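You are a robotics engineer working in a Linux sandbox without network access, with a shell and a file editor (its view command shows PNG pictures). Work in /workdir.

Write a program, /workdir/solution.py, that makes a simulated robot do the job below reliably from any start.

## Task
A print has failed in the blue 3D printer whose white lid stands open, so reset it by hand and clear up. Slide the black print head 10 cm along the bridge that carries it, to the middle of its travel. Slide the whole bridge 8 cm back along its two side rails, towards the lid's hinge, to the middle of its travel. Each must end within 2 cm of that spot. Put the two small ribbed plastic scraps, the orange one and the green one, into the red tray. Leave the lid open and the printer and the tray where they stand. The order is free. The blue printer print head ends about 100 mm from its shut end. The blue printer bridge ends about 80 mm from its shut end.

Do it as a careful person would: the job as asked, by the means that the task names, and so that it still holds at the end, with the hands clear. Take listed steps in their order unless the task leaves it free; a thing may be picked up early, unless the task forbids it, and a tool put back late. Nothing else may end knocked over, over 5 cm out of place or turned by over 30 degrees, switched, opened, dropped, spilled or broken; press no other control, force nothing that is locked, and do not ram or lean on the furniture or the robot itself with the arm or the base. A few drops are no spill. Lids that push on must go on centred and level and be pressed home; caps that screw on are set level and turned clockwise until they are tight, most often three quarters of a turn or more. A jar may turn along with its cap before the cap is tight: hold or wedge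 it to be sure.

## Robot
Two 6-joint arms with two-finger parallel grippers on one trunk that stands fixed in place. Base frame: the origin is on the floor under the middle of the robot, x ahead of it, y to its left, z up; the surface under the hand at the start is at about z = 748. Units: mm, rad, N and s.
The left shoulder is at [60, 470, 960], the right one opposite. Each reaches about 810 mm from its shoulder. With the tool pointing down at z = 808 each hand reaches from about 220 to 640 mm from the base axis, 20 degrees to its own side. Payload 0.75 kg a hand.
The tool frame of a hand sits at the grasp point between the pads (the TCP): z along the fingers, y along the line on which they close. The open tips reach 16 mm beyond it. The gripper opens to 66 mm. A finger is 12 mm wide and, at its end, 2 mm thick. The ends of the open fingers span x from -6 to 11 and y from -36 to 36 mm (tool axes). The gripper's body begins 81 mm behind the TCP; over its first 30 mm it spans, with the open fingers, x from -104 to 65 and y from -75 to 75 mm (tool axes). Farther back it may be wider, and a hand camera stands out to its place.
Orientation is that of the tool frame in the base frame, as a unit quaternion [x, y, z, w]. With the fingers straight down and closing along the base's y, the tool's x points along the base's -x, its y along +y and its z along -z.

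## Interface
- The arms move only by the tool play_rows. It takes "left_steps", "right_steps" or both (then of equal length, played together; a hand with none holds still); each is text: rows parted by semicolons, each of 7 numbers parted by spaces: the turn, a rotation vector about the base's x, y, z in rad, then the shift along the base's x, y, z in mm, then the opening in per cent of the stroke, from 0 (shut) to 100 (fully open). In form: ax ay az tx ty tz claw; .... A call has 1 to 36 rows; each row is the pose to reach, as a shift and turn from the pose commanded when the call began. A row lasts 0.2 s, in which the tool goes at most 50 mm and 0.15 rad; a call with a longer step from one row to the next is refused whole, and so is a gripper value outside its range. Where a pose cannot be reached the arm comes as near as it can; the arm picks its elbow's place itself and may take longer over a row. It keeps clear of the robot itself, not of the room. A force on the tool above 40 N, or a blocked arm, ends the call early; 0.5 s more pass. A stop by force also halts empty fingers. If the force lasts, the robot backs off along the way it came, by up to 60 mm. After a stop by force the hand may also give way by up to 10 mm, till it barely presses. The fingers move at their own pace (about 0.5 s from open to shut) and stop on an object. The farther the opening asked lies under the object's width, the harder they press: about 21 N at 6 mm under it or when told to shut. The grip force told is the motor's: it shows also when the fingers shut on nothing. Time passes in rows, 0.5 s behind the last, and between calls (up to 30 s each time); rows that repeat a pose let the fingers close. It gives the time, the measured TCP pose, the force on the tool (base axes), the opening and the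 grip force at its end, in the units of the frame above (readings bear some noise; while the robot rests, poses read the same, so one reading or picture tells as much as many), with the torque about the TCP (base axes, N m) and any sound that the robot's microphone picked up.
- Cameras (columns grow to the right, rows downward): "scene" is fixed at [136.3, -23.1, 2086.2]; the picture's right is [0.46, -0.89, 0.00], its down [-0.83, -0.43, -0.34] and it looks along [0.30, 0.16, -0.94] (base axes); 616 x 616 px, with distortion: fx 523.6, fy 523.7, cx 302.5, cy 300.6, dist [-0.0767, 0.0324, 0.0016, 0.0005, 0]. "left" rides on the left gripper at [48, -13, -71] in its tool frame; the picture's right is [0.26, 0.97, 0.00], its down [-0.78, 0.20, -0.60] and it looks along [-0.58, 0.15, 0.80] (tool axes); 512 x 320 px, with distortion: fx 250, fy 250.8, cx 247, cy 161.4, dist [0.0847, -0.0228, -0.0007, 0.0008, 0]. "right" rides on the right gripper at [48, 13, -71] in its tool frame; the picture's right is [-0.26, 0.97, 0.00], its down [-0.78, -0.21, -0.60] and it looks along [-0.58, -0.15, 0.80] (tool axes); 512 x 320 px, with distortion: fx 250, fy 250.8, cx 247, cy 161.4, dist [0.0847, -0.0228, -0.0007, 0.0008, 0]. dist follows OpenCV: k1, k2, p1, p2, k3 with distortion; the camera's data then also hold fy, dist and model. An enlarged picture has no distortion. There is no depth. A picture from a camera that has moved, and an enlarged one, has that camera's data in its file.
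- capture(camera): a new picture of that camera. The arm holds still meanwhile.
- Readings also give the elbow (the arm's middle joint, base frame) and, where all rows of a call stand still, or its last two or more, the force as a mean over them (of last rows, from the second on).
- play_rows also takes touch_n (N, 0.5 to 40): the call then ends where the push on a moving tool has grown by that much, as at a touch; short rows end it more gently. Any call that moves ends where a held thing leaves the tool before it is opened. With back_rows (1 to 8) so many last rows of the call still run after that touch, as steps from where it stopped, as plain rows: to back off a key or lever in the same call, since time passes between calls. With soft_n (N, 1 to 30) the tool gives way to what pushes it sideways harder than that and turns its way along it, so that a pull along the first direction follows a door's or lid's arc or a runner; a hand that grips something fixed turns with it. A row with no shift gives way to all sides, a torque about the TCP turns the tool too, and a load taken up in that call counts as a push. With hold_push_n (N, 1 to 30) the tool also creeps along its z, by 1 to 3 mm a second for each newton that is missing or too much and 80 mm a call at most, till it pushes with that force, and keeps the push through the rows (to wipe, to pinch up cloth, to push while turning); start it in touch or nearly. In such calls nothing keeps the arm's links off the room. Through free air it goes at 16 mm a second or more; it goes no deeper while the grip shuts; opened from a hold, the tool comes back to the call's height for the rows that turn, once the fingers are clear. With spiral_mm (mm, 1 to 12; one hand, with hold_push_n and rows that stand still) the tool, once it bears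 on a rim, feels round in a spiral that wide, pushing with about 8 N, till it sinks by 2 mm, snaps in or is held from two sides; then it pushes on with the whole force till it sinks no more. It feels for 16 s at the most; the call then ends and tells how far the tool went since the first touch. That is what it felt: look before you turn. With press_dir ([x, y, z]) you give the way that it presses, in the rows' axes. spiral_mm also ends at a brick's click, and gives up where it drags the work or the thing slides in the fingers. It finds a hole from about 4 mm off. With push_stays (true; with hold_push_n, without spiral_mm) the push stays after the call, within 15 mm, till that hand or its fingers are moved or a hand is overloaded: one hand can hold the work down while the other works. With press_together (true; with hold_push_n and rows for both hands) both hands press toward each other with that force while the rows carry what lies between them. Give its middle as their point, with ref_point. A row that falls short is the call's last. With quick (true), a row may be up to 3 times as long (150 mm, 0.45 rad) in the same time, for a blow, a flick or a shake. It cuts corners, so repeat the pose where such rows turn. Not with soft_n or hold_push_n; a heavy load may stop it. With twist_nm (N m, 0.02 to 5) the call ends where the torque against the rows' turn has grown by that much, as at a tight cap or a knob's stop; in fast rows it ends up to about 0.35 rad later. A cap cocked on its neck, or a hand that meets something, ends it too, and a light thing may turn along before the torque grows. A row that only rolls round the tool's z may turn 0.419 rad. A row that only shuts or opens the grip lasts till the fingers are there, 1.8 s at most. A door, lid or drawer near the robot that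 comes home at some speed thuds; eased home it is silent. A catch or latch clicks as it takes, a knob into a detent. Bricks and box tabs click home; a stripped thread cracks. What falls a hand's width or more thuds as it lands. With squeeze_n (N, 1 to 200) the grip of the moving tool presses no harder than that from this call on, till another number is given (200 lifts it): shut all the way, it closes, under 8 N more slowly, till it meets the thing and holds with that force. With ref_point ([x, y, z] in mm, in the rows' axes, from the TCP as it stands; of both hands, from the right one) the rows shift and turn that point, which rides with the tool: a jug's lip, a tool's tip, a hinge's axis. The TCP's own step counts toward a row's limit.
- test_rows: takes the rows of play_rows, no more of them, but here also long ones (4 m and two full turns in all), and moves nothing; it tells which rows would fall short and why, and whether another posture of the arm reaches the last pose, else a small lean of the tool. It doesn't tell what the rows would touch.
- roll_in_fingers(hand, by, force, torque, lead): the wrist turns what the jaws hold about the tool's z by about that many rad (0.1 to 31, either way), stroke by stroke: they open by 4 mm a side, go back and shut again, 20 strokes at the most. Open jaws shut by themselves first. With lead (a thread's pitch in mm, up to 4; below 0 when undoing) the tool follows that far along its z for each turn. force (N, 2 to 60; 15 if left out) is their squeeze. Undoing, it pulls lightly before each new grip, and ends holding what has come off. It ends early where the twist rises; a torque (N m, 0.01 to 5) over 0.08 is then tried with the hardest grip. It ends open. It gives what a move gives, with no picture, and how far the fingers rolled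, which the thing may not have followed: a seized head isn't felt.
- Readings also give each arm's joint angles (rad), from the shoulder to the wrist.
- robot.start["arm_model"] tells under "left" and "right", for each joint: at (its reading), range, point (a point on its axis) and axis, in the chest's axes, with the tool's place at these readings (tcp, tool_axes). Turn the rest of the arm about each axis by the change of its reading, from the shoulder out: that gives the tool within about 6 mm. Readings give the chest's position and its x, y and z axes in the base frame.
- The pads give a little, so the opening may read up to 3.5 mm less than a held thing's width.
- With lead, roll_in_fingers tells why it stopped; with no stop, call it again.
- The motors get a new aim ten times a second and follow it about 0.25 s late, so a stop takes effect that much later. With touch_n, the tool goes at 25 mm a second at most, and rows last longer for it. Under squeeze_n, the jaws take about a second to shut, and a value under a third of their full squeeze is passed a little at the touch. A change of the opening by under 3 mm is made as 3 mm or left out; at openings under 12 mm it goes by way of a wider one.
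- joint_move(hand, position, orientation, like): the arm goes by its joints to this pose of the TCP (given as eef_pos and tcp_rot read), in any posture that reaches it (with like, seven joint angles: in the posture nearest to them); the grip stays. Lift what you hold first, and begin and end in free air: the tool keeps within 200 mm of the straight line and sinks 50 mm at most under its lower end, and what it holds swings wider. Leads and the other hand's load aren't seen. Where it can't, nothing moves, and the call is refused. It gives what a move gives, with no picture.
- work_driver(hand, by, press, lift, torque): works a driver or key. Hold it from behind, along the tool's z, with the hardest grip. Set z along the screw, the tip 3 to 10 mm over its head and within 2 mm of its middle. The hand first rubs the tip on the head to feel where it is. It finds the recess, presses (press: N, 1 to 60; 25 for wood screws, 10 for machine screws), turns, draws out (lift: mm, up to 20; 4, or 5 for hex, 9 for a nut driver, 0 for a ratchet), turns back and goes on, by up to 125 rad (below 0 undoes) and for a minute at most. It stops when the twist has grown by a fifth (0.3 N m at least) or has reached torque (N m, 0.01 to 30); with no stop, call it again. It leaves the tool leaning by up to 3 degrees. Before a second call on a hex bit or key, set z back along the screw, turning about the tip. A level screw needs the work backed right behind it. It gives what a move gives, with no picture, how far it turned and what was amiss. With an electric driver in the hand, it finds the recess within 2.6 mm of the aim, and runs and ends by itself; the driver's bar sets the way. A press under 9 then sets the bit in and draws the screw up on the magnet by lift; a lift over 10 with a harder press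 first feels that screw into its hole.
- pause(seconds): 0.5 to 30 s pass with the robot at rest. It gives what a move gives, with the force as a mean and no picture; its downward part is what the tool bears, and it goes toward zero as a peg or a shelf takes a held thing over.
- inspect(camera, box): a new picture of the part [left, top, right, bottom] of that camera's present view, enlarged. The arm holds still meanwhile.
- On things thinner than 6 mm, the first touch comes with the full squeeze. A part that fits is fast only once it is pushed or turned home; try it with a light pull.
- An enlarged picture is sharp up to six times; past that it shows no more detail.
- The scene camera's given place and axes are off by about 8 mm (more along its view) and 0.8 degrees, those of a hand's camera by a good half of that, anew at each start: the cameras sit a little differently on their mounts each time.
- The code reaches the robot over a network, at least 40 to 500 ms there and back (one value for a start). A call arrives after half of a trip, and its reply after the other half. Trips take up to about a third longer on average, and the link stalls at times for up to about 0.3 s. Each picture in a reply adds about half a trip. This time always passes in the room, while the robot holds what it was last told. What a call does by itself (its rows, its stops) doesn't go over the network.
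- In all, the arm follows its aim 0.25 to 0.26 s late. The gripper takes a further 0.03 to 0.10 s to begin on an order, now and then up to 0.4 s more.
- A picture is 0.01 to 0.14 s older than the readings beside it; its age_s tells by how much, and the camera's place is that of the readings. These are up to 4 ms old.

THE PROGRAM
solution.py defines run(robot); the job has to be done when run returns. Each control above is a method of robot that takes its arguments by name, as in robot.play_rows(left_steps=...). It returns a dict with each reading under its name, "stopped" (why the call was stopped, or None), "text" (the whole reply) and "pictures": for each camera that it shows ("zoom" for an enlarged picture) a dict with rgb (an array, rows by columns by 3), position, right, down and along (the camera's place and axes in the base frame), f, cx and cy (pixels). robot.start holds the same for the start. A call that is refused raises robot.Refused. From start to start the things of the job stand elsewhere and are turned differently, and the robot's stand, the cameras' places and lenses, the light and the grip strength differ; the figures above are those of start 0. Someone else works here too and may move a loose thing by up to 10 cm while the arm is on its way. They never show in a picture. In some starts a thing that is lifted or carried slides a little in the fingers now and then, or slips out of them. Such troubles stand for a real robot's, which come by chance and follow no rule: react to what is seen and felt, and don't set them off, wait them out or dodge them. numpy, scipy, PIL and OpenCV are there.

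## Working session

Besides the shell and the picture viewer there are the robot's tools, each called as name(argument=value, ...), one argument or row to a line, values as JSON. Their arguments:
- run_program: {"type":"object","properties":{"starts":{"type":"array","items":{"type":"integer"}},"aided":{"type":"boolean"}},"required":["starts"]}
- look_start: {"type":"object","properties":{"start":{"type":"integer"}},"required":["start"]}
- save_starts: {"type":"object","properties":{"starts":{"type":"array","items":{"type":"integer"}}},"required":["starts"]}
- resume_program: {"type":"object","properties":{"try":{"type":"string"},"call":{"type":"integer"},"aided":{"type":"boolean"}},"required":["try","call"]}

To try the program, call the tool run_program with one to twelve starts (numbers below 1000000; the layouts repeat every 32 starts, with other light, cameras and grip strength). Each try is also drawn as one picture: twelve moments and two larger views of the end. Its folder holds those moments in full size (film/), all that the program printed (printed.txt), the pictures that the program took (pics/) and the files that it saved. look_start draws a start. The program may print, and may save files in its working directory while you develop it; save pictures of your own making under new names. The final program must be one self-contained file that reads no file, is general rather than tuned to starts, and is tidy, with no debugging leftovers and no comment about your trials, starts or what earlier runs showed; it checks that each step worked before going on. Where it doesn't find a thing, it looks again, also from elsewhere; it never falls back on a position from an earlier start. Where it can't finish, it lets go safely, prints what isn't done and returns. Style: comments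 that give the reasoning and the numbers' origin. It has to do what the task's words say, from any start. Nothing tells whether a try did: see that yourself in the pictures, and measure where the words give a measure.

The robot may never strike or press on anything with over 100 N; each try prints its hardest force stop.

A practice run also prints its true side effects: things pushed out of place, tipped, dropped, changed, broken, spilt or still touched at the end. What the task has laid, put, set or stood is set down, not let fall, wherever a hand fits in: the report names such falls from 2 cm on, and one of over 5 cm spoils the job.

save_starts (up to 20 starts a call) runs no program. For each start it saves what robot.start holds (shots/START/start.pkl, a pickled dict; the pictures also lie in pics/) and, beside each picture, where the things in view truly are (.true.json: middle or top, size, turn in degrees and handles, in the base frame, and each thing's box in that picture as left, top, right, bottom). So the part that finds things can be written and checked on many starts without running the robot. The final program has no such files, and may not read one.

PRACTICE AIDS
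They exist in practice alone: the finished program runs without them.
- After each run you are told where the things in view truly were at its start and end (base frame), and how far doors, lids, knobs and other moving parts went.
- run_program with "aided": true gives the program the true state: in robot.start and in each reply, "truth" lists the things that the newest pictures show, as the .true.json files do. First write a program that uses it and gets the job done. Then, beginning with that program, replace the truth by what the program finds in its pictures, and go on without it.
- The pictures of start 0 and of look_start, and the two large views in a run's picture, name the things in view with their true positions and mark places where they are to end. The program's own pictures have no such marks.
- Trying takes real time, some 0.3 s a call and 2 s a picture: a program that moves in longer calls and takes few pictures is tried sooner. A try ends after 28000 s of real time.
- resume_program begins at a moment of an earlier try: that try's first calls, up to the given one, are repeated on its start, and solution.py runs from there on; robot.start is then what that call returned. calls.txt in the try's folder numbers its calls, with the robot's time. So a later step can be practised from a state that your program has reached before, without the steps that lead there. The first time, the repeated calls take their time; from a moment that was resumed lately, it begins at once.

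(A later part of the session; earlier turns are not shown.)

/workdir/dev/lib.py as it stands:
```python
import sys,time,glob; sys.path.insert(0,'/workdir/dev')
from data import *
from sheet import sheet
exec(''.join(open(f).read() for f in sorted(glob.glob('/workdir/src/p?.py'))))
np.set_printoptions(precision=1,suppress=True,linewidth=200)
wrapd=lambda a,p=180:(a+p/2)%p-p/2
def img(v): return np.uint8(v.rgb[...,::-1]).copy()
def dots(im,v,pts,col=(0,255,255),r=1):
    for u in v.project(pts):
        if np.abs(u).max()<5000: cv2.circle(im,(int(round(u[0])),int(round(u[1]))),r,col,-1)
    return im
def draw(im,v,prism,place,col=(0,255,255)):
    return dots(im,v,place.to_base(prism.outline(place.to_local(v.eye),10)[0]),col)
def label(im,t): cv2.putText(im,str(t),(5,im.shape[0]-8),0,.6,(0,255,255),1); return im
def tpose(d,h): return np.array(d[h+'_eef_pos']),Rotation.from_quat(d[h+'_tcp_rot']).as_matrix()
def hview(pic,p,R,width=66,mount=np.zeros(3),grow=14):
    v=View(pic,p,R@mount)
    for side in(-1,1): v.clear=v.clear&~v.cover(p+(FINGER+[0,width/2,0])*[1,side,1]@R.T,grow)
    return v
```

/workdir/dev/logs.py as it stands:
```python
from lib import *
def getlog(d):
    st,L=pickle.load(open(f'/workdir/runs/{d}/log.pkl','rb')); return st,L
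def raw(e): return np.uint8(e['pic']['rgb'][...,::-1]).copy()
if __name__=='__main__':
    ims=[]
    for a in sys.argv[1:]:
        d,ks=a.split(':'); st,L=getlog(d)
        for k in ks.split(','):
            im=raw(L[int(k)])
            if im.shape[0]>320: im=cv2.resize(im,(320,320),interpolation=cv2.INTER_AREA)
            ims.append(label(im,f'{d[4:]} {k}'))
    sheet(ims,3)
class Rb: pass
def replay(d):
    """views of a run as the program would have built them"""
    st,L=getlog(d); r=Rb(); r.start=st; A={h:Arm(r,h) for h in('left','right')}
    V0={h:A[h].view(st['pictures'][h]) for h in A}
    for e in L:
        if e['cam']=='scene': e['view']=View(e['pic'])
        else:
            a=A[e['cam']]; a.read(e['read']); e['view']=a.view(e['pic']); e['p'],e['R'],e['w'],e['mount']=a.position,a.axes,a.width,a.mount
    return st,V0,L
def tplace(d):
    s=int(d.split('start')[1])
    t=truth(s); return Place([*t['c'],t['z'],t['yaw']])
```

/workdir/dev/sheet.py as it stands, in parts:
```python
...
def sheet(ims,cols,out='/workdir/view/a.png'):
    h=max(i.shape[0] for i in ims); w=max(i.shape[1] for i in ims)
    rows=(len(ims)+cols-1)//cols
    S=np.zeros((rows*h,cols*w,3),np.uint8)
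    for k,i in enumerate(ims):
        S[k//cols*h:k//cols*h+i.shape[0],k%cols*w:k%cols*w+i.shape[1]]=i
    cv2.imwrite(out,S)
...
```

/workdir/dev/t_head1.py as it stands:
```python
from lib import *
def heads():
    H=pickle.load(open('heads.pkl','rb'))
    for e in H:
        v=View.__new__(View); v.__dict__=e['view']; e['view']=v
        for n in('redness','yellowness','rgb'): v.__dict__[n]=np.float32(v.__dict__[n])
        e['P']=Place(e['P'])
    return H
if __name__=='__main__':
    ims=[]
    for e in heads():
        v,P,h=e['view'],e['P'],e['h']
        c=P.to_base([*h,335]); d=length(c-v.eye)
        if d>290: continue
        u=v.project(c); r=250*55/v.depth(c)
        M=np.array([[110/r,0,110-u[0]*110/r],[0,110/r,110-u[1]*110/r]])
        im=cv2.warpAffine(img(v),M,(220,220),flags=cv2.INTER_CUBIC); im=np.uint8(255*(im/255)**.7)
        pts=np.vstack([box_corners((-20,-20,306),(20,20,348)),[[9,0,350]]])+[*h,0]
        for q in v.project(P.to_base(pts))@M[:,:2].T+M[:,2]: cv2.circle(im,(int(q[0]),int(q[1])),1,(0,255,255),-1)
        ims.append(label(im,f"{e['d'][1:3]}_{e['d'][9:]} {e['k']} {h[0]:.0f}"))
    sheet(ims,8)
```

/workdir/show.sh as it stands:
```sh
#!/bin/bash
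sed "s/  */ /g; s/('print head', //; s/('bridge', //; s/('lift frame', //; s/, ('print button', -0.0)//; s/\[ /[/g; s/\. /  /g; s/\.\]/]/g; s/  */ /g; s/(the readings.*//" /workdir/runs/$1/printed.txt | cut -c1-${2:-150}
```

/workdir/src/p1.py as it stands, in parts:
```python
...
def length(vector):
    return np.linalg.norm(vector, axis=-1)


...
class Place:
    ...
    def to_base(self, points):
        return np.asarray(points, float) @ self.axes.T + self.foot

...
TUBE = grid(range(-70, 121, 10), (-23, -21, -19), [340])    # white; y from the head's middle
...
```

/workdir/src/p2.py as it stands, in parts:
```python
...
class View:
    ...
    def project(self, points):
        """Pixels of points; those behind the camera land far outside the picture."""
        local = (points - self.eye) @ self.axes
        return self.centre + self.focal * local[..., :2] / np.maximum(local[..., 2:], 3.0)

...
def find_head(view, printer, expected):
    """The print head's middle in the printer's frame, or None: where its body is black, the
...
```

run_program(
  starts=[6,15,4,29],
  aided=true,
)

```text
start 6: the program ran to its end; ended at 337 s after 195 calls; force stops 0; side effects: none; picture: runs/014_start6/film.png
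truly, at the start (base frame, mm): blue printer print head middle [736.0, 644.0, 1076.0], slid to 0.0 (shut 0.0, open 200.0); blue printer bridge middle [607.0, 635.0, 1082.0], slid to 160.0 (shut 0.0, open 165.0); support scrap middle [515.0, 233.0, 757.0], turned 10.0 degrees; reject tray middle [723.0, 189.0, 770.0], turned 46.0 degrees; support scrap middle [511.0, -33.0, 757.0], turned 137.0 degrees; blue printer lid middle [611.0, 339.0, 1268.0], turned to 100.0 degrees (shut 0.0, open 100.0); filament spool middle [446.0, 542.0, 896.0], turned -88.0 degrees; blue printer lift frame middle [651.0, 483.0, 1079.0], slid to 0.4 (shut 0.0, open 144.0)
truly, at the end (base frame, mm): blue printer print head middle [736.0, 572.0, 1051.0], slid to 2.3 (shut 0.0, open 200.0); blue printer bridge middle [610.0, 563.0, 1057.0], slid to 87.8 (shut 0.0, open 165.0); support scrap middle [703.0, 209.0, 761.0], turned -3.0 degrees; reject tray middle [717.0, 185.0, 770.0], turned 48.0 degrees; support scrap middle [695.0, 126.0, 761.0], turned -173.0 degrees
truly, parts that move: blue printer print head slides from 0 (shut) to 200 (open) mm: 0 at the start, 0 to 2.3 on the way, 2.3 at the end; blue printer bridge slides from 0 (shut) to 165 (open) mm: 160 at the start, 80.5 to 160 on the way, 87.8 at the end; blue printer lid turns from 0 (shut) to 100 (open) degrees: 100 at the start, 100 to 100 on the way, 100 at the end; blue printer lift frame slides from 0 (shut) to 144 (open) mm: 0.4 at the start, 0.4 to 25.1 on the way, 25.1 at the end; blue printer door turns from 0 (shut) to 110 (open) degrees: 0 at the start, 0 to 0 on the way, 0 at the end; blue printer power switch turns from -12 (shut) to 12 (open) degrees: -12 at the start, -12 to -12 on the way, -12 at the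 end; blue printer stop button slides from 0 (shut) to 3 (open) mm: -0 at the start, -0 to -0 on the way, -0 at the end; blue printer print button slides from 0 (shut) to 3 (open) mm: -0 at the start, -0 to -0 on the way, -0 at the end

start 15: the program ran to its end; ended at 191 s after 125 calls; force stops 0; side effects: none; picture: runs/014_start15/film.png
truly, at the start (base frame, mm): blue printer print head middle [697.0, 241.0, 1067.0], slid to 0.0 (shut 0.0, open 200.0); blue printer bridge middle [568.0, 246.0, 1073.0], slid to 160.0 (shut 0.0, open 165.0); support scrap middle [371.0, -44.0, 749.0], turned -22.0 degrees; reject tray middle [592.0, -213.0, 761.0], turned -165.0 degrees; support scrap middle [450.0, -209.0, 749.0], turned -140.0 degrees
truly, at the end (base frame, mm): blue printer print head middle [597.0, 167.0, 1065.0], slid to 93.6 (shut 0.0, open 200.0); blue printer bridge middle [561.0, 165.0, 1071.0], slid to 78.4 (shut 0.0, open 165.0); support scrap middle [587.0, -209.0, 753.0], turned -87.0 degrees; reject tray middle [594.0, -212.0, 761.0], turned -165.0 degrees; support scrap middle [616.0, -188.0, 753.0], turned -161.0 degrees; filament spool middle [398.0, 172.0, 887.0], turned -95.0 degrees
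truly, parts that move: blue printer print head slides from 0 (shut) to 200 (open) mm: 0 at the start, 0 to 95.2 on the way, 93.6 at the end; blue printer bridge slides from 0 (shut) to 165 (open) mm: 160 at the start, 78.4 to 160 on the way, 78.4 at the end; blue printer lid turns from 0 (shut) to 100 (open) degrees: 100 at the start, 100 to 100 on the way, 100 at the end; blue printer lift frame slides from 0 (shut) to 144 (open) mm: 0.4 at the start, 0.4 to 1.9 on the way, 1.9 at the end; blue printer door turns from 0 (shut) to 110 (open) degrees: 0 at the start, 0 to 0 on the way, 0 at the end

start 4: the program ran to its end; ended at 180 s after 103 calls; force stops 1, the hardest at 40 N; side effects: none; picture: runs/014_start4/film.png
truly, at the start (base frame, mm): blue printer print head middle [682.0, 594.0, 1082.0], slid to 0.0 (shut 0.0, open 200.0); blue printer bridge middle [553.0, 582.0, 1088.0], slid to 160.0 (shut 0.0, open 165.0); support scrap middle [367.0, 64.0, 764.0], turned 53.0 degrees; reject tray middle [650.0, 107.0, 776.0], turned 106.0 degrees; support scrap middle [464.0, 72.0, 764.0], turned -82.0 degrees; blue printer lid middle [564.0, 286.0, 1274.0], turned to 100.0 degrees (shut 0.0, open 100.0); blue printer lift frame middle [601.0, 430.0, 1085.0], slid to 0.4 (shut 0.0, open 144.0)
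truly, at the end (base frame, mm): blue printer print head middle [581.0, 514.0, 1080.0], slid to 105.1 (shut 0.0, open 200.0); blue printer bridge middle [558.0, 508.0, 1086.0], slid to 86.3 (shut 0.0, open 165.0); support scrap middle [614.0, 150.0, 768.0], turned 7.0 degrees; reject tray middle [648.0, 109.0, 776.0], turned 106.0 degrees; support scrap middle [659.0, 96.0, 768.0], turned -67.0 degrees
truly, parts that move: blue printer print head slides from 0 (shut) to 200 (open) mm: 0 at the start, 0 to 107 on the way, 105.1 at the end; blue printer bridge slides from 0 (shut) to 165 (open) mm: 160 at the start, 86.3 to 162.7 on the way, 86.3 at the end; blue printer lid turns from 0 (shut) to 100 (open) degrees: 100 at the start, 100 to 100 on the way, 100 at the end; blue printer lift frame slides from 0 (shut) to 144 (open) mm: 0.4 at the start, 0.4 to 2 on the way, 2 at the end; blue printer door turns from 0 (shut) to 110 (open) degrees: 0 at the start, 0 to 0 on the way, 0 at the end

start 29: the program ran to its end; ended at 291 s after 176 calls; force stops 1, the hardest at 47 N; side effects: none; picture: runs/014_start29/film.png
truly, at the start (base frame, mm): blue printer print head middle [679.0, 558.0, 1075.0], slid to 0.0 (shut 0.0, open 200.0); blue printer bridge middle [551.0, 543.0, 1081.0], slid to 160.0 (shut 0.0, open 165.0); support scrap middle [457.0, 29.0, 756.0], turned 67.0 degrees; reject tray middle [650.0, 116.0, 769.0], turned -86.0 degrees; support scrap middle [537.0, -113.0, 756.0], turned 34.0 degrees
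truly, at the end (base frame, mm): blue printer print head middle [590.0, 472.0, 1074.0], slid to 96.0 (shut 0.0, open 200.0); blue printer bridge middle [557.0, 465.0, 1080.0], slid to 82.0 (shut 0.0, open 165.0); support scrap middle [606.0, 88.0, 765.0], turned 86.0 degrees; reject tray middle [656.0, 107.0, 769.0], turned -90.0 degrees; support scrap middle [558.0, 92.0, 756.0], turned 30.0 degrees; filament spool middle [394.0, 442.0, 895.0], turned -85.0 degrees
truly, parts that move: blue printer print head slides from 0 (shut) to 200 (open) mm: 0 at the start, 0 to 96.7 on the way, 96 at the end; blue printer bridge slides from 0 (shut) to 165 (open) mm: 160 at the start, 82 to 161 on the way, 82 at the end; blue printer lid turns from 0 (shut) to 100 (open) degrees: 100 at the start, 100 to 100 on the way, 100 at the end; blue printer lift frame slides from 0 (shut) to 144 (open) mm: 0.4 at the start, 0.4 to 1.6 on the way, 1.6 at the end; blue printer door turns from 0 (shut) to 110 (open) degrees: 0 at the start, 0 to 0 on the way, 0 at the end; blue printer power switch turns from -12 (shut) to 12 (open) degrees: -12 at the start, -12 to -12 on the way, -12 at the end
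```

```bash
cd /workdir && ./show.sh 014_start6 130 | sed -n '22,62p'; echo; ./show.sh 014_start6 130 | grep -E "HEAD|Setback|Not done|width" | tr '\n' ';'
```

```text
gantry [30 0] spare 0.63
 #15 l slide to [558 629 1136] err [-1.6 -0.2 -8.8] way +++--+ lead [-2 10 -18 9 5 -8] F [3 0 8] w 65.9 bend 0.87
 #16 l settle to [558 629 1136] err [1 1.1 -1.2] way -+-++- lead [-10 3 -33 12 12 -14] F [-15 -5 -9] w 65.9 bend 0.84
 #18 l settle to [565 629 1112] err [1.4 -0.9 -0.3] way -++--+ lead [-4 0 -17 3 9 -1] F [7 4 9] w 54.0 bend 0.92
 #19 l settle to [570 629 1089] err [1.2 0.2 3.9] way +++--+ lead [-2 0 -1 5 0 -5] F [2 1 8] w 54.0 bend 0.97
 #20 l settle to [570 629 1089] err [0.3 -0.2 -1.3] way --++-- lead [-5 -16 0 13 -4 -16] F [11 5 7] w 54.0 bend 0.98
width 31.4
 #22 l push to [571 551 1087] err [1.9 4 -0.7] way --++-- lead [-9 -37 4 4 2 -8] F [28 7 7] w 31.4 bend 1.10
 #24 l settle to [571 553 1137] err [-1 -0.1 4 ] way ++-++- lead [-5 11 -37 13 21 -13] F [-19 -3 -12] w 54.4 bend 0.91
 #26 l look_into to [445 594 1234] err [-3.1 -0.4 6.9] way ++--++ lead [-3 -24 -17 4 7 3] F [0 -1 -10] w 65.9 bend 0.64
 #27 pic3 left [0.0), 80.5), 0.8)]
printer [605.5 543.6 749.2 0.1] cam [0 1.3 1 2.2 0.6 -1.7] mount [0.5 1.7 2 ]
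head fit 0.95 second 0.91
HEAD -4.7 78.8
gantry [52 0] spare 0.22
gantry [54 0] spare 0.20
gantry [52 0] spare 0.22
 #28 l slide to [711 552 1138] err [1.7 -0.8 -8.1] way -+---- lead [-5 12 -36 9 1 -10] F [-21 -3 -8] w 65.9 bend 0.57
 #29 l settle to [711 552 1138] err [0.1 -0.5 -2 ] way +--++- lead [-3 0 -32 15 11 -14] F [-21 -4 -12] w 65.9 bend 0.54
 #30 l settle to [720 552 1116] err [-0.6 0.1 -1.8] way -++--+ lead [-4 22 -26 4 21 -13] F [7 1 12] w 65.9 bend 0.60
 #31 l settle to [730 552 1097] err [-0.4 -0.1 4.9] way -+---- lead [-4 26 -31 7 17 -24] F [-23 -4 -2] w 65.9 bend 0.57
 #32 l settle to [730 552 1097] err [1.4 0.9 0.5] way -+++-- lead [-5 23 -18 13 21 -31] F [-10 0 2] w 65.9 bend 0.57
width 0.0
Setback: the fingers have missed their hold on the gantry
 #35 l settle to [705 542 1138] err [0.1 3.7 -4.8] way ---++- lead [-1 -35 -30 13 9 -13] F [-3 -1 -10] w 65.9 bend 0.57
 #36 l look_into to [445 593 1234] err [-3.1 0 9.5] way +--+++ lead [-8 -29 -4 17 0 -5] F [-3 -2 -13] w 65.9 bend 0.63
 #37 pic4 left [2.3), 114.8), 24.4)]
printer [605.6 543.4 749.2 0.1] cam [0 1 0.7 2.3 0.6 -1.7] mount [0.5 1.7 2 ]
head fit 1.09 second 0.94
HEAD 48.1 115.5
gantry [40 0] spare 0.29
gantry [40 0] spare 0.20
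gantry [30 0] spare 0.71
 #38 l slide to [558 584 1136] err [1.1 -1.9 -13.9] way -++--- lead [-7 1 5 6 -12 -8] F [4 2 7] w 65.9 bend 0.93
 #39 l settle to [558 584 1136] err [-2.7 -0.1 3.9] way +-+--+ lead [-5 -32 -8 9 -4 -7] F [13 3 6] w 65.9 bend 0.94
 #41 l settle to [563 584 1115] err [-0 2 1.3] way -+++-- lead [-10 6 -7 11 -1 -15] F [4 2 8] w 54.0 bend 1.00
 #42 l settle to [570 584 1089] err [0.6 1.2 -0.8] way -++--+ lead [-11 5 -7 7 2 -7] F [4 1 8] w 54.0 bend 1.06
width 26.6
 #44 l push to [572 549 1088] err [-0.8 -1.6 1.9] way --++-- lead [-8 -13 -5 8 -6 -11] F [2 0 2] w 0.0 bend 1.11
Setback: stopped in row 6 (left hand): the held thing left the tool; the commanded pose is now the measured one
 #46 l settle to [571 547 1139] err [2.1 0.7 -6.9] way ++-++- lead [-7 1 -20 11 0 -14] F [-19 -4 -12] w 65.9 bend 0.91

HEAD -1.3 159.5;width 31.4;HEAD -4.7 78.8;width 0.0;Setback: the fingers have missed their hold on the gantry;HEAD 48.1 115.5;width 26.6;Setback: stopped in row 6 (left hand): the held thing left the tool; the commanded pose is now the measured one;HEAD 60.5 90.3;width 0.0;Setback: the fingers have missed their hold on the gantry;HEAD 59.7 90.9;width 0.4;Setback: the fingers have missed their hold on the gantry;HEAD 58.8 90.7;width 0.0;Setback: the fingers have missed their hold on the gantry;HEAD 67.6 91.1;width 0.0;Setback: the fingers have missed their hold on the gantry;HEAD 62.9 90.8;width 0.0;Setback: the fingers have missed their hold on the gantry;HEAD 59.6 90.7;width 0.0;Setback: the fingers have missed their hold on the gantry;HEAD 61.5 90.6;width 0.0;Setback: the fingers have missed their hold on the gantry;HEAD 61.2 90.7;width 0.0;Setback: the fingers have missed their hold on the gantry;HEAD 62.0 90.8;width 0.4;Setback: the fingers have missed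 their hold on the gantry;Not done: the print head and the bridge are not at the middle of their travel.;
```

```bash
cd /workdir/dev && cat > t_head4.py <<'E'
from t_head1 import *
import io,contextlib
ims=[]
for e in heads():
    v,P,h=e['view'],e['P'],e['h']
    c=P.to_base([*h,335]); d=length(c-v.eye)
    if d>170: continue
    with contextlib.redirect_stdout(io.StringIO()) as o: f=find_head(v,P,h)
    im=np.uint8(255*(img(v)/255)**.7)[:200,90:400]; im=cv2.resize(im,None,fx=1.5,fy=1.5)
    if f is not None:
        q=(v.project(P.to_base(np.array([[-20,-20,348],[20,-20,348],[20,20,348],[-20,20,348]])+[*f,0]))-[90,0]+.5)*1.5-.5
        cv2.polylines(im,[np.int32(q)],True,(0,255,255),1)
        for q in (v.project(P.to_base(TUBE+[0,f[1],0]))-[90,0]+.5)*1.5-.5: cv2.circle(im,(int(q[0]),int(q[1])),1,(0,0,255),-1)
    ims.append(label(im,f"{e['d'][1:3]}_{e['d'][9:]} {o.getvalue()[8:13]} {f-h if f is not None else ''}"))
sheet(ims,4)
E
python t_head4.py
```

```text
(no output)
```

View /workdir/view/a.png

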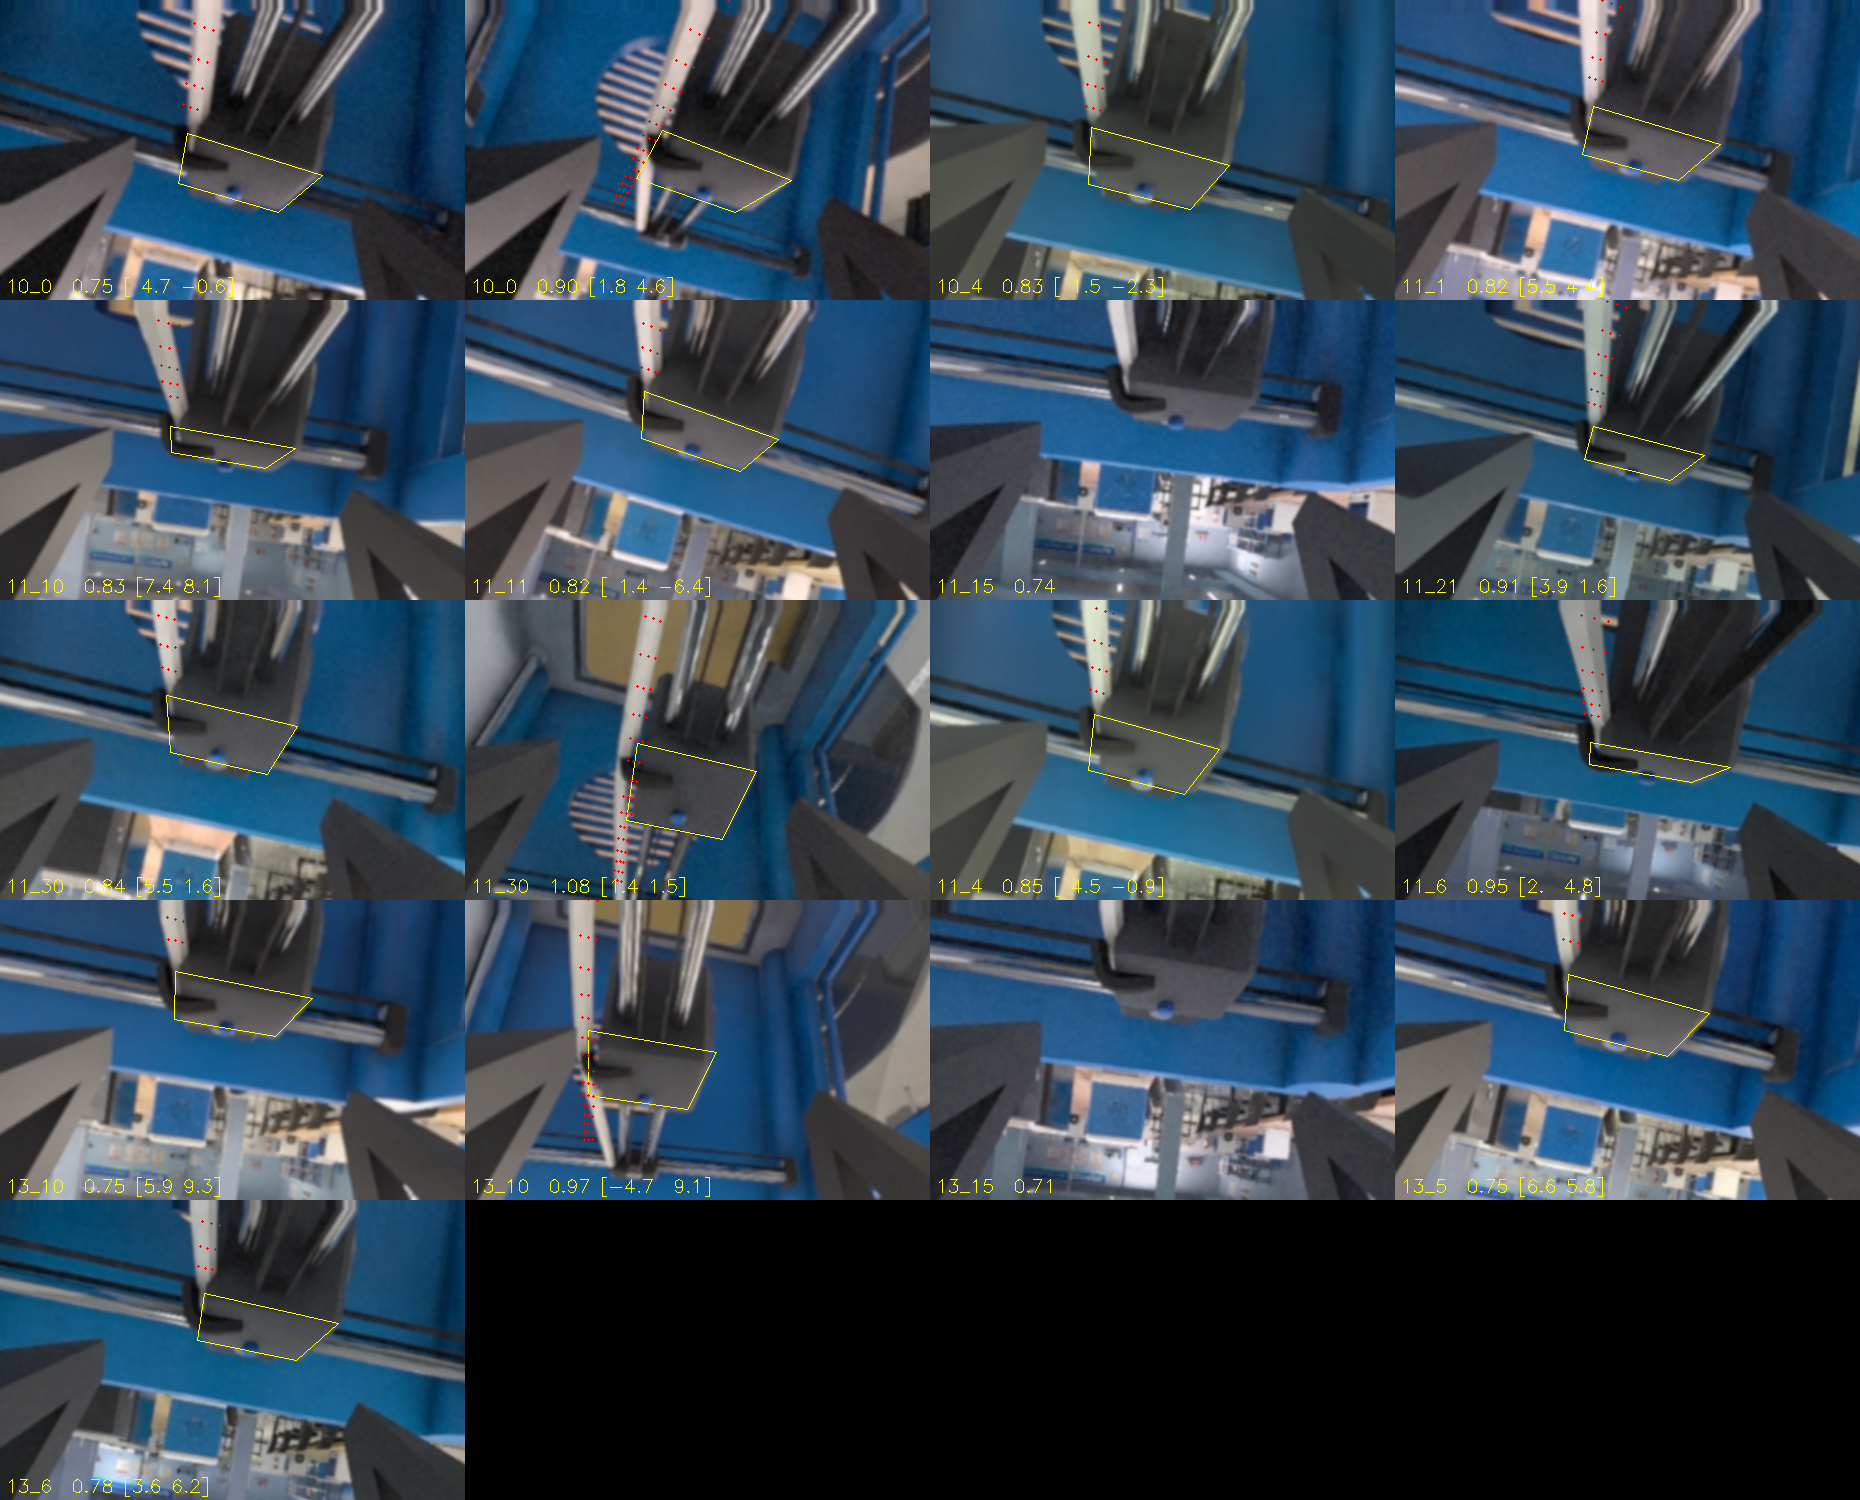

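```bash
cd /workdir && for s in 15 4 29; do echo == $s; ./show.sh 014_start$s 130 | grep -E "HEAD|Setback|Not done|width|pic.* left \[|head fit" | head -24| tr '\n' ';'; done; echo; ./show.sh 014_start29 150 | sed -n '/ scene/,$p' | grep -vE "settle|park|grasp" | head -70
```

```text
== 15
 #2 pic0 left [0.0), 160.0), 0.4)]; #4 pic1 left [0.0), 160.0), 0.4)]; #18 pic2 left [0.0), 160.0), 0.6)];head fit 1.10 second 0.94;HEAD -0.9 160.4;width 32.2; #30 pic3 left [0.0), 117.1), 0.9)];head fit 1.11 second 1.02;HEAD -0.5 117.6;width 44.0; #43 pic4 left [44.2), 119.4), 1.2)];head fit 1.18 second 0.90;HEAD 45.3 120.2;width 47.4;Setback: stopped in row 5 (left hand): the held thing left the tool; the commanded pose is now the measured one; #55 pic5 left [44.2), 121.4), 1.5)];head fit 1.15 second 0.84;HEAD 47.2 122.4;width 46.5; #67 pic6 left [93.6), 78.4), 1.9)];head fit 0.97 second 0.86;HEAD 93.0 80.3;== 4
 #2 pic0 left [0.0), 160.0), 0.4)]; #4 pic1 left [0.0), 160.0), 0.4)]; #17 pic2 left [0.0), 160.0), 0.7)];head fit 1.06 second 0.98;HEAD -3.7 159.4;width 32.1; #29 pic3 left [0.0), 88.0), 1.0)];head fit 1.07 second 0.90;HEAD -8.1 86.2;width 42.1;Setback: stopped in row 3 (left hand): the force on the tool passed its limit at 40 N ; #40 pic4 left [59.3), 92.3), 1.4)];head fit 1.11 second 0.75;HEAD 58.2 91.2;width 46.0; #52 pic5 left [105.1), 86.3), 2.0)];head fit 0.92 second 0.82;HEAD 104.0 84.8; #57 pic8 left [105.1), 86.3), 2.0)]; #59 pic9 left [105.1), 86.3), 2.0)]; #65 pic10 left [105.1), 86.3), 2.0)]; #69 pic11 left [105.1), 86.3), 2.0)]; #81 pic14 left [105.1), 86.3), 2.0)]; #84 pic15 left [105.1), 86.3), 2.0)];== 29
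 #2 pic0 left [0.0), 160.0), 0.4)]; #4 pic1 left [0.0), 160.0), 0.4)]; #16 pic2 left [0.0), 160.0), 0.5)];head fit 1.10 second 0.90;HEAD -3.7 160.6;width 32.9; #27 pic3 left [0.0), 82.4), 0.8)];head fit 1.01 second 0.93;HEAD -3.5 82.5;width 43.3; #36 pic4 left [46.5), 87.2), 1.1)];head fit 1.15 second 0.80;HEAD 48.7 87.0;width 46.6; #47 pic5 left [96.0), 82.0), 1.6)];head fit 0.93 second 0.78;HEAD 93.9 82.4; #52 pic8 left [96.0), 82.0), 1.6)]; #54 pic9 left [96.0), 82.0), 1.6)]; #56 pic10 left [96.0), 82.0), 1.6)]; #59 pic11 left [96.0), 82.0), 1.6)]; #67 pic12 left [96.0), 82.0), 1.6)]; #72 pic13 left [96.0), 82.0), 1.6)]; #109 pic20 left [96.0), 82.0), 1.6)];
 #49 pic6 scene 
 #50 pic7 scene 
tray [642.7 114.8 745.4 93.8]
orange [448.4 27.1 747.3 68 ] [32 22 15] scale 0.92 misfit 0.039
green [529.1 -116.4 747.3 32 ] [32 22 15] scale 0.90 misfit 0.031
release left cost 3.68 [-26.1 30.2 27.3 38.6 50.6 -0.2] bend 0.79 [37 28 40 19 65 88 8 126]
 #51 l pick to [400 47 873] err [0.2 2.7 -8.8] way ++-+-- lead [11 -17 12 -8 -31 4] F [-9 12 1] w 65.9 bend 1.30
 #52 pic8 left [96.0), 82.0), 1.6)]
orange [464.1 36.3 747.3 72 ] [32 22 15] scale 1.03 misfit 0.048 mount [-6.2 -0.2 1.8]
 #53 l pick to [443 43 810] err [1.5 1.9 2.4] way ++-+-- lead [7 -9 7 -6 -32 2] F [-9 12 4] w 65.9 bend 1.19
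 #54 pic9 left [96.0), 82.0), 1.6)]
orange [497.9 -6.7 747.3 152 ] [32 22 15] scale 1.05 misfit 0.052 mount [-6.2 -0.4 1.2]
 #55 l pick to [478 4 810] err [0 3.2 -1.2] way ++--++ lead [8 -4 -2 -18 -10 18] F [-13 16 2] w 65.9 bend 0.89
 #56 pic10 left [96.0), 82.0), 1.6)]
orange [513.4 -34.7 747.3 68 ] [32 22 15] scale 1.05 misfit 0.055 mount [-6.2 -0.4 1.2]
 #57 l pick to [484 -23 805] err [6.5 2 -0 ] way -+-+-- lead [6 -13 12 -10 -35 6] F [-11 15 4] w 65.9 bend 0.84
 #59 pic11 left [96.0), 82.0), 1.6)]
orange [516.5 -35.7 747.3 72 ] [32 22 15] scale 1.04 misfit 0.064 mount [-6.2 -0.4 1.2]
 #64 l lower to [513 -35 766] err [0.4 1.4 1.1] way ++---+ lead [15 -33 18 -4 -29 4] F [-2 0 1] w 65.9 bend 0.67
 #65 l lower to [513 -35 763] err [2.1 2.6 3.9] way -+-+-- lead [7 -10 13 -18 -31 7] F [-6 9 6] w 65.9 bend 0.68
 #66 l lower to [513 -35 760] err [2.2 2.4 7 ] way -+---+ lead [0 -3 11 -7 -34 2] F [-12 20 11] w 65.9 bend 0.68
 #67 pic12 left [96.0), 82.0), 1.6)]
release left cost 3.56 [-21.1 29.9 24.9 37.6 51.6 0.9] bend 0.84 [37 28 37 19 54 88 7 129]
 #71 l set_down to [609 91 817] err [-1.1 -2.4 3.4] way ++-++- lead [10 -14 17 7 -22 -4] F [1 -1 4] w 32.2 bend 0.85
 #72 pic13 left [96.0), 82.0), 1.6)]
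tray [642.7 114.9 745.5 94 ] cam [0 -0.1 -2.8 -1.5 0.5 -0.7]
 #77 l set_down to [570 89 848] err [2.1 -1.1 3.1] way --+++- lead [4 -55 19 10 -19 -10] F [14 -14 -7] w 48.5 bend 1.03
 #81 pic14 scene 
tray [641.2 115.3 745.8 93.6]
orange [595.5 91.6 751.3 92 ] [32 22 15] scale 1.02 misfit 0.034
green [528.3 -115.4 747.3 32 ] [32 22 15] scale 0.90 misfit 0.038
 #82 pic15 scene 
tray [641.6 114.6 745.7 93.7]
orange [595.8 90.7 751.3 92 ] [32 22 15] scale 1.03 misfit 0.027
green [528.6 -116.5 747.3 28 ] [32 22 15] scale 0.89 misfit 0.042
release left cost 3.80 [-27.7 29.3 29.3 37.8 52.7 1.6] bend 0.82 [39 30 40 18 65 87 9 16]
 #83 r pick to [502 -131 881] err [-5.1 -2.3 -7.9] way ++---- lead [0 16 -40 3 10 -10] F [-12 -10 1] w 65.9 bend 1.12
 #84 pic16 right 
green [537.3 -114.7 747.3 32 ] [32 22 15] scale 0.87 misfit 0.049 mount [-1.3 -1.9 -3.1]
 #85 r pick to [527 -121 813] err [-0.2 0.9 -1.8] way -+-+-- lead [-6 10 -34 7 7 -8] F [-14 -9 2] w 65.9 bend 0.98
 #86 pic17 right 
green [535.5 -110.6 747.3 32 ] [32 22 15] scale 0.94 misfit 0.017 mount [-1.3 -1.9 -3.1]
 #89 r lower to [536 -110 767] err [0.9 0.6 1.2] way ++--++ lead [1 14 -41 -4 20 0] F [-16 -12 6] w 65.9 bend 0.91
 #90 r lower to [536 -110 764] err [1.7 1.3 3.9] way ++--+- lead [1 18 -38 -5 15 -4] F [-18 -13 8] w 65.9 bend 0.90
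 #91 r lower to [536 -110 761] err [3.2 2.2 6.8] way +++--+ lead [0 18 -27 4 11 -7] F [-18 -15 10] w 65.9 bend 0.89
 #92 pic18 right 
release right cost 4.17 [-190 -344.3 0.8 5.4 34.7 0.1] bend 0.94 [13 147 195 144 185 275 143 163]
 #96 r set_down to [388 94 819] err [0 0.9 1.3] way ++-+-- lead [1 0 -24 -5 5 2] F [-9 -16 3] w 22.2 bend 0.93
 #99 r lower to [388 94 772] err [0.6 1.2 2.4] way -+-+-- lead [-3 8 -28 -1 12 5] F [-9 -15 7] w 22.2 bend 0.94
 #100 r lower to [388 94 769] err [1.7 2 5.2] way -+++-- lead [-5 12 -22 -2 25 0] F [-3 -3 8] w 21.8 bend 0.94
 #103 r set_down to [376 69 860] err [0.9 1.8 0.5] way --+++- lead [-3 -40 -6 -3 18 1] F [9 18 -5] w 38.1 bend 1.10
 #106 pic19 scene 
tray [642.1 114.9 745.5 93.7]
orange [596.3 90.9 751.3 92 ] [32 22 15] scale 1.03 misfit 0.027
green [385.4 82.9 747.3 64 ] [32 22 15] scale 0.92 misfit 0.031
release left cost 3.81 [-19 29.5 29 39.2 51.8 0 ] bend 0.83 [39 29 38 24 59 87 9 15]
 #107 l pick to [348 101 878] err [7 14.6 -11.5] way ++-+-- lead [6 -1 2 -9 -27 2] F [-6 10 2] w 65.9 bend 1.61
 #109 pic20 left [96.0), 82.0), 1.6)]
green [400 91.7 747.3 64 ] [32 22 15] scale 1.03 misfit 0.050 mount [-6 -0.5 1.4]
 #110 l pick to [384 99 812] err [-4.4 -0.1 0.8] way ++-+-+ lead [17 6 -8 -26 -26 36] F [-7 8 3] w 65.9 bend 1.57
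 #111 pic21 left [96.0), 82.0), 1.6)]
green [400.3 89.5 747.3 68 ] [32 22 15] scale 1.05 misfit 0.047 mount [-6 -0.5 1.4]
 #114 l lower to [400 90 767] err [0.5 0 0.7] way ++++-- lead [10 2 -1 -20 -25 23] F [-8 9 8] w 65.9 bend 1.46
 #115 l lower to [400 90 764] err [0.9 -0.2 3.6] way ++++-+ lead [12 7 4 -28 -28 39] F [-2 -1 15] w 65.9 bend 1.47
 #116 l lower to [400 90 761] err [0.8 -0.2 6.6] way +++--+ lead [10 15 4 -37 -32 30] F [-5 5 18] w 65.9 bend 1.47
 #117 pic22 left [96.0), 82.0), 1.6)]
Setback: stopped in row 1 (left hand): the force on the tool passed its limit at 47 N 
 #122 pic23 scene 
tray [641.6 114.5 745.6 93.7]
orange [596 90.6 751.3 92 ] [32 22 15] scale 1.03 misfit 0.028
```

```bash
cd /workdir && ./show.sh 014_start29 150 | sed -n '/#117 /,$p' | grep -vE "park|lower" | head -64 | sed 's/\[96.0.*//; s/\[32 22 15\]//'
```

```text
 #117 pic22 left 
Setback: stopped in row 1 (left hand): the force on the tool passed its limit at 47 N 
 #120 l settle to [405 93 817] err [-2.4 2.8 -4 ] way +---++ lead [10 -39 -17 -25 -13 23] F [0 2 -8] w 65.9 bend 1.47
 #122 pic23 scene 
tray [641.6 114.5 745.6 93.7]
orange [596 90.6 751.3 92 ]  scale 1.03 misfit 0.028
green [386.9 91.1 747.3 72 ]  scale 0.90 misfit 0.038
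release left cost 3.81 [-12 28.2 30.5 40.2 53.9 -1 ] bend 0.86 [41 30 38 28 54 85 9 18]
grasp left cost 0.16 [180 0 -5 0]
grasp right cost 0.25 [0 0 30 0]
grasp left cost 0.51 [270 0 20 0]
 #123 l pick to [348 104 878] err [4.4 3.9 -9.8] way ++-+-- lead [16 0 -8 -10 -37 11] F [-6 9 1] w 65.9 bend 1.57
 #124 pic24 left 
green [403 100.5 747.3 76 ]  scale 1.03 misfit 0.045 mount [-5.9 -0.3 0.8]
grasp left cost 0.37 [270 0 20 0]
 #125 l pick to [386 105 812] err [2.2 0 0.8] way ++-+-- lead [13 -2 0 -2 -41 0] F [-7 9 5] w 65.9 bend 1.52
 #126 pic25 left 
green [403.1 98.2 747.3 72 ]  scale 1.06 misfit 0.046 mount [-5.9 -0.3 0.8]
grasp left cost 0.37 [270 0 20 0]
 #127 l settle to [396 101 791] err [0.9 0.3 0.5] way ++---+ lead [10 0 -4 -15 -32 15] F [-4 4 5] w 65.9 bend 1.52
 #128 l settle to [403 98 770] err [-0.3 2.3 -0.8] way ++-+-- lead [8 0 -10 -6 -37 4] F [-7 8 5] w 65.9 bend 1.49
 #131 pic26 left 
 #133 l settle to [411 104 822] err [-1.6 -2 -6.2] way +---++ lead [17 -42 -5 -31 -25 32] F [0 0 -9] w 32.6 bend 1.46
 #134 l settle to [411 104 821] err [0.6 0.6 -1 ] way +-+-++ lead [16 -44 9 -30 -30 27] F [9 -12 -6] w 32.6 bend 1.46
release left cost 3.69 [-21.2 30 24.9 39.3 52.9 1.4] bend 0.83 [40 30 39 18 56 88 9 17]
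 #135 l set_down to [608 91 820] err [-2.9 2.5 -5.4] way ++-++- lead [12 0 -19 15 -23 -15] F [-13 13 5] w 32.6 bend 0.86
 #136 l settle to [608 91 820] err [6.4 7.9 -1 ] way -+-++- lead [10 -6 -14 12 -22 -11] F [-13 14 5] w 32.6 bend 0.84
 #137 l settle to [608 91 820] err [4 7.9 -3.2] way --+-++ lead [4 -33 1 14 -27 -13] F [10 -10 -3] w 32.6 bend 0.84
 #138 l settle to [608 91 820] err [-0.4 0.2 -3 ] way --++-- lead [4 -52 4 17 -31 -20] F [7 -7 -7] w 32.6 bend 0.84
 #139 pic27 left 
tray [641.6 114.4 745.8 94 ] cam [-0 0.2 -3.6 -1.3 0.2 -0.8]
 #140 l settle to [608 91 806] err [1.8 -2.3 9.3] way ++-+-- lead [8 3 4 12 -36 -28] F [-13 12 11] w 32.6 bend 0.83
 #141 l settle to [608 91 795] err [7.2 -2.2 13.4] way ++-+-- lead [7 9 17 14 -39 -30] F [-8 9 14] w 32.6 bend 0.80
 #142 l settle to [608 91 795] err [6.3 -2.3 10 ] way -+++-- lead [0 12 28 7 -34 -24] F [5 -4 12] w 32.6 bend 0.81
 #143 l settle to [608 91 795] err [-1.9 -3.9 3.6] way -++-++ lead [6 18 25 -2 -27 -8] F [7 -9 12] w 32.6 bend 0.83
 #145 l settle to [608 91 820] err [-7.3 3.4 -9.9] way +-+-++ lead [8 -44 -3 19 -27 -16] F [16 -15 -8] w 48.5 bend 0.87
 #146 l settle to [608 91 820] err [-5 3.7 -7.6] way ++-++- lead [10 -22 -15 20 -26 -16] F [-3 4 0] w 48.5 bend 0.86
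 #147 l set_down to [568 87 850] err [2.8 -0.6 0.2] way --+++- lead [3 -48 5 18 -20 -16] F [13 -14 -6] w 48.5 bend 1.01
 #150 pic28 scene 
tray [647.8 105.4 745.6 90.3]
orange [596.4 86.3 751.3 88 ]  scale 0.99 misfit 0.054
green [549.3 90.1 747.3 28 ]  scale 0.90 misfit 0.026
release left cost 3.92 [-34.9 30.8 30.5 33.4 53.6 -1.6] bend 0.81 [41 29 40 16 68 88 9 17]
grasp left cost 0.67 [180 0 -30 0]
grasp right cost inf [0 -15 -30 -16]
grasp left cost 0.86 [0 0 35 0]
 #151 l pick to [486 57 863] err [9.1 23.4 -39 ] way ++-+-- lead [6 -21 11 14 -45 -21] F [-14 17 2] w 65.9 bend 0.64
 #152 l settle to [486 57 863] err [0.3 3.1 -15.4] way --++-- lead [-1 -63 15 15 -32 -16] F [0 1 -6] w 65.9 bend 0.67
 #153 l settle to [486 57 863] err [-0.5 0.2 1.3] way ---+++ lead [0 -63 14 14 -32 -13] F [1 1 -8] w 65.9 bend 0.66
 #154 pic29 left 
green [564.8 102 747.3 36 ]  scale 0.91 misfit 0.060 mount [-6.1 -0.2 1.2]
grasp left cost inf [0 -15 -30 -16]
Setback: the green scrap is out of this hand's reach
 #156 pic30 scene 
tray [648 105.2 745.6 90.3]
orange [596.7 86.1 751.3 88 ]  scale 0.99 misfit 0.051
green [549.5 89.9 747.3 28 ]  scale 0.90 misfit 0.022
release left cost 3.91 [-31.2 30.1 29.3 36.2 53.4 0.1] bend 0.77 [40 30 43 15 69 88 9 17]
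grasp left cost 0.67 [180 0 -30 0]
grasp right cost inf [0 -15 -30 -16]
grasp left cost 0.86 [0 0 35 0]
 #157 l pick to [486 56 863] err [5.5 20.6 -34.2] way ++-+-- lead [5 -21 10 15 -39 -18] F [-13 17 2] w 65.9 bend 0.65
 #158 l settle to [486 56 863] err [6.2 4.8 -1.2] way --++-- lead [0 -59 15 13 -37 -19] F [10 -14 -5] w 65.9 bend 0.66
 #159 pic31 left 
```

View /workdir/runs/014_start29/film.png

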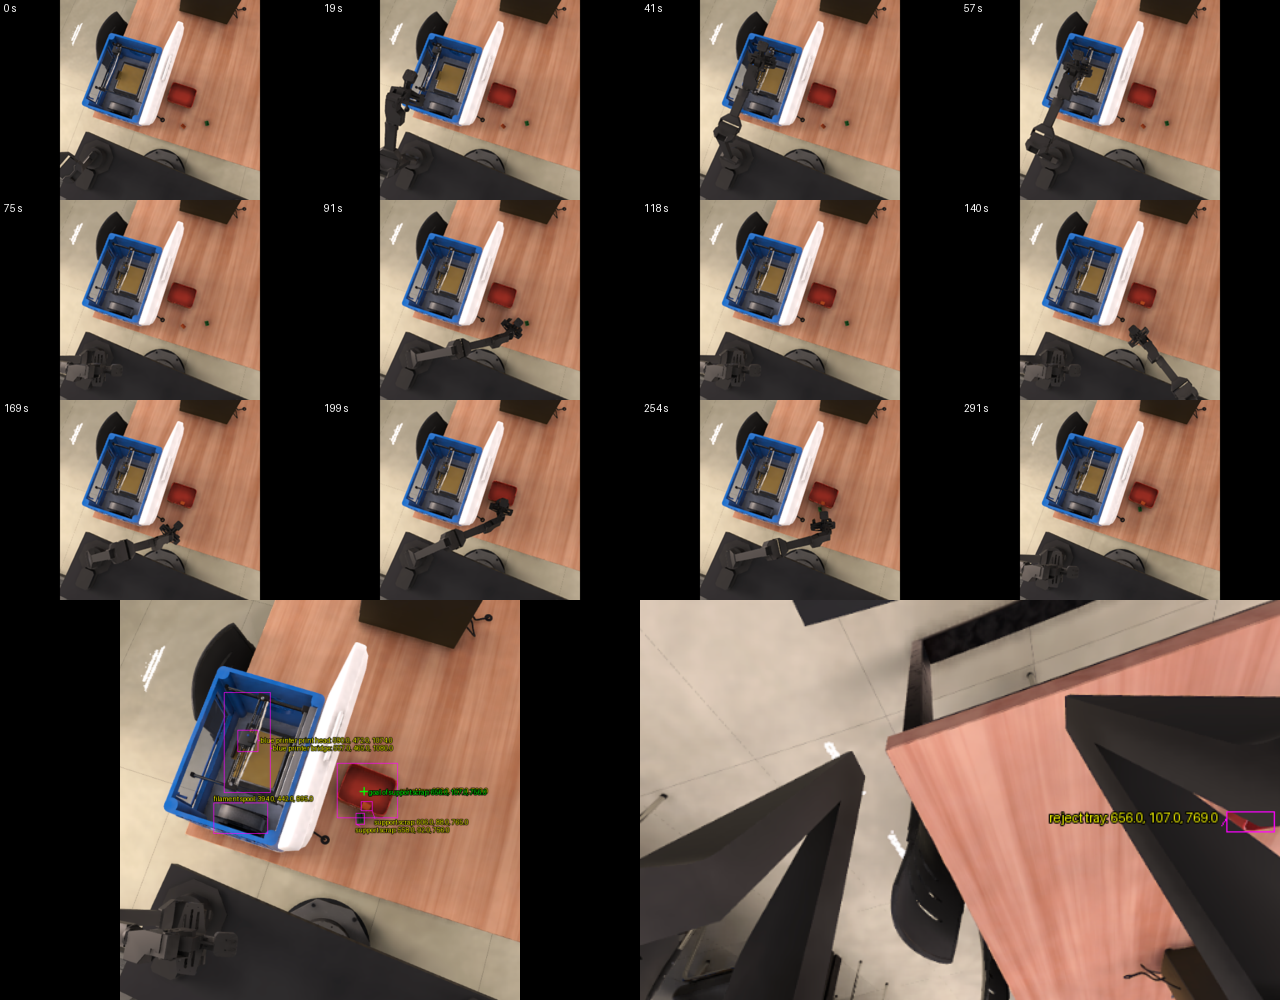

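```bash
cd /workdir/dev && python logs.py 014_start29:11,12,13,21,22,26,27,29,18
```

```text
(no output)
```

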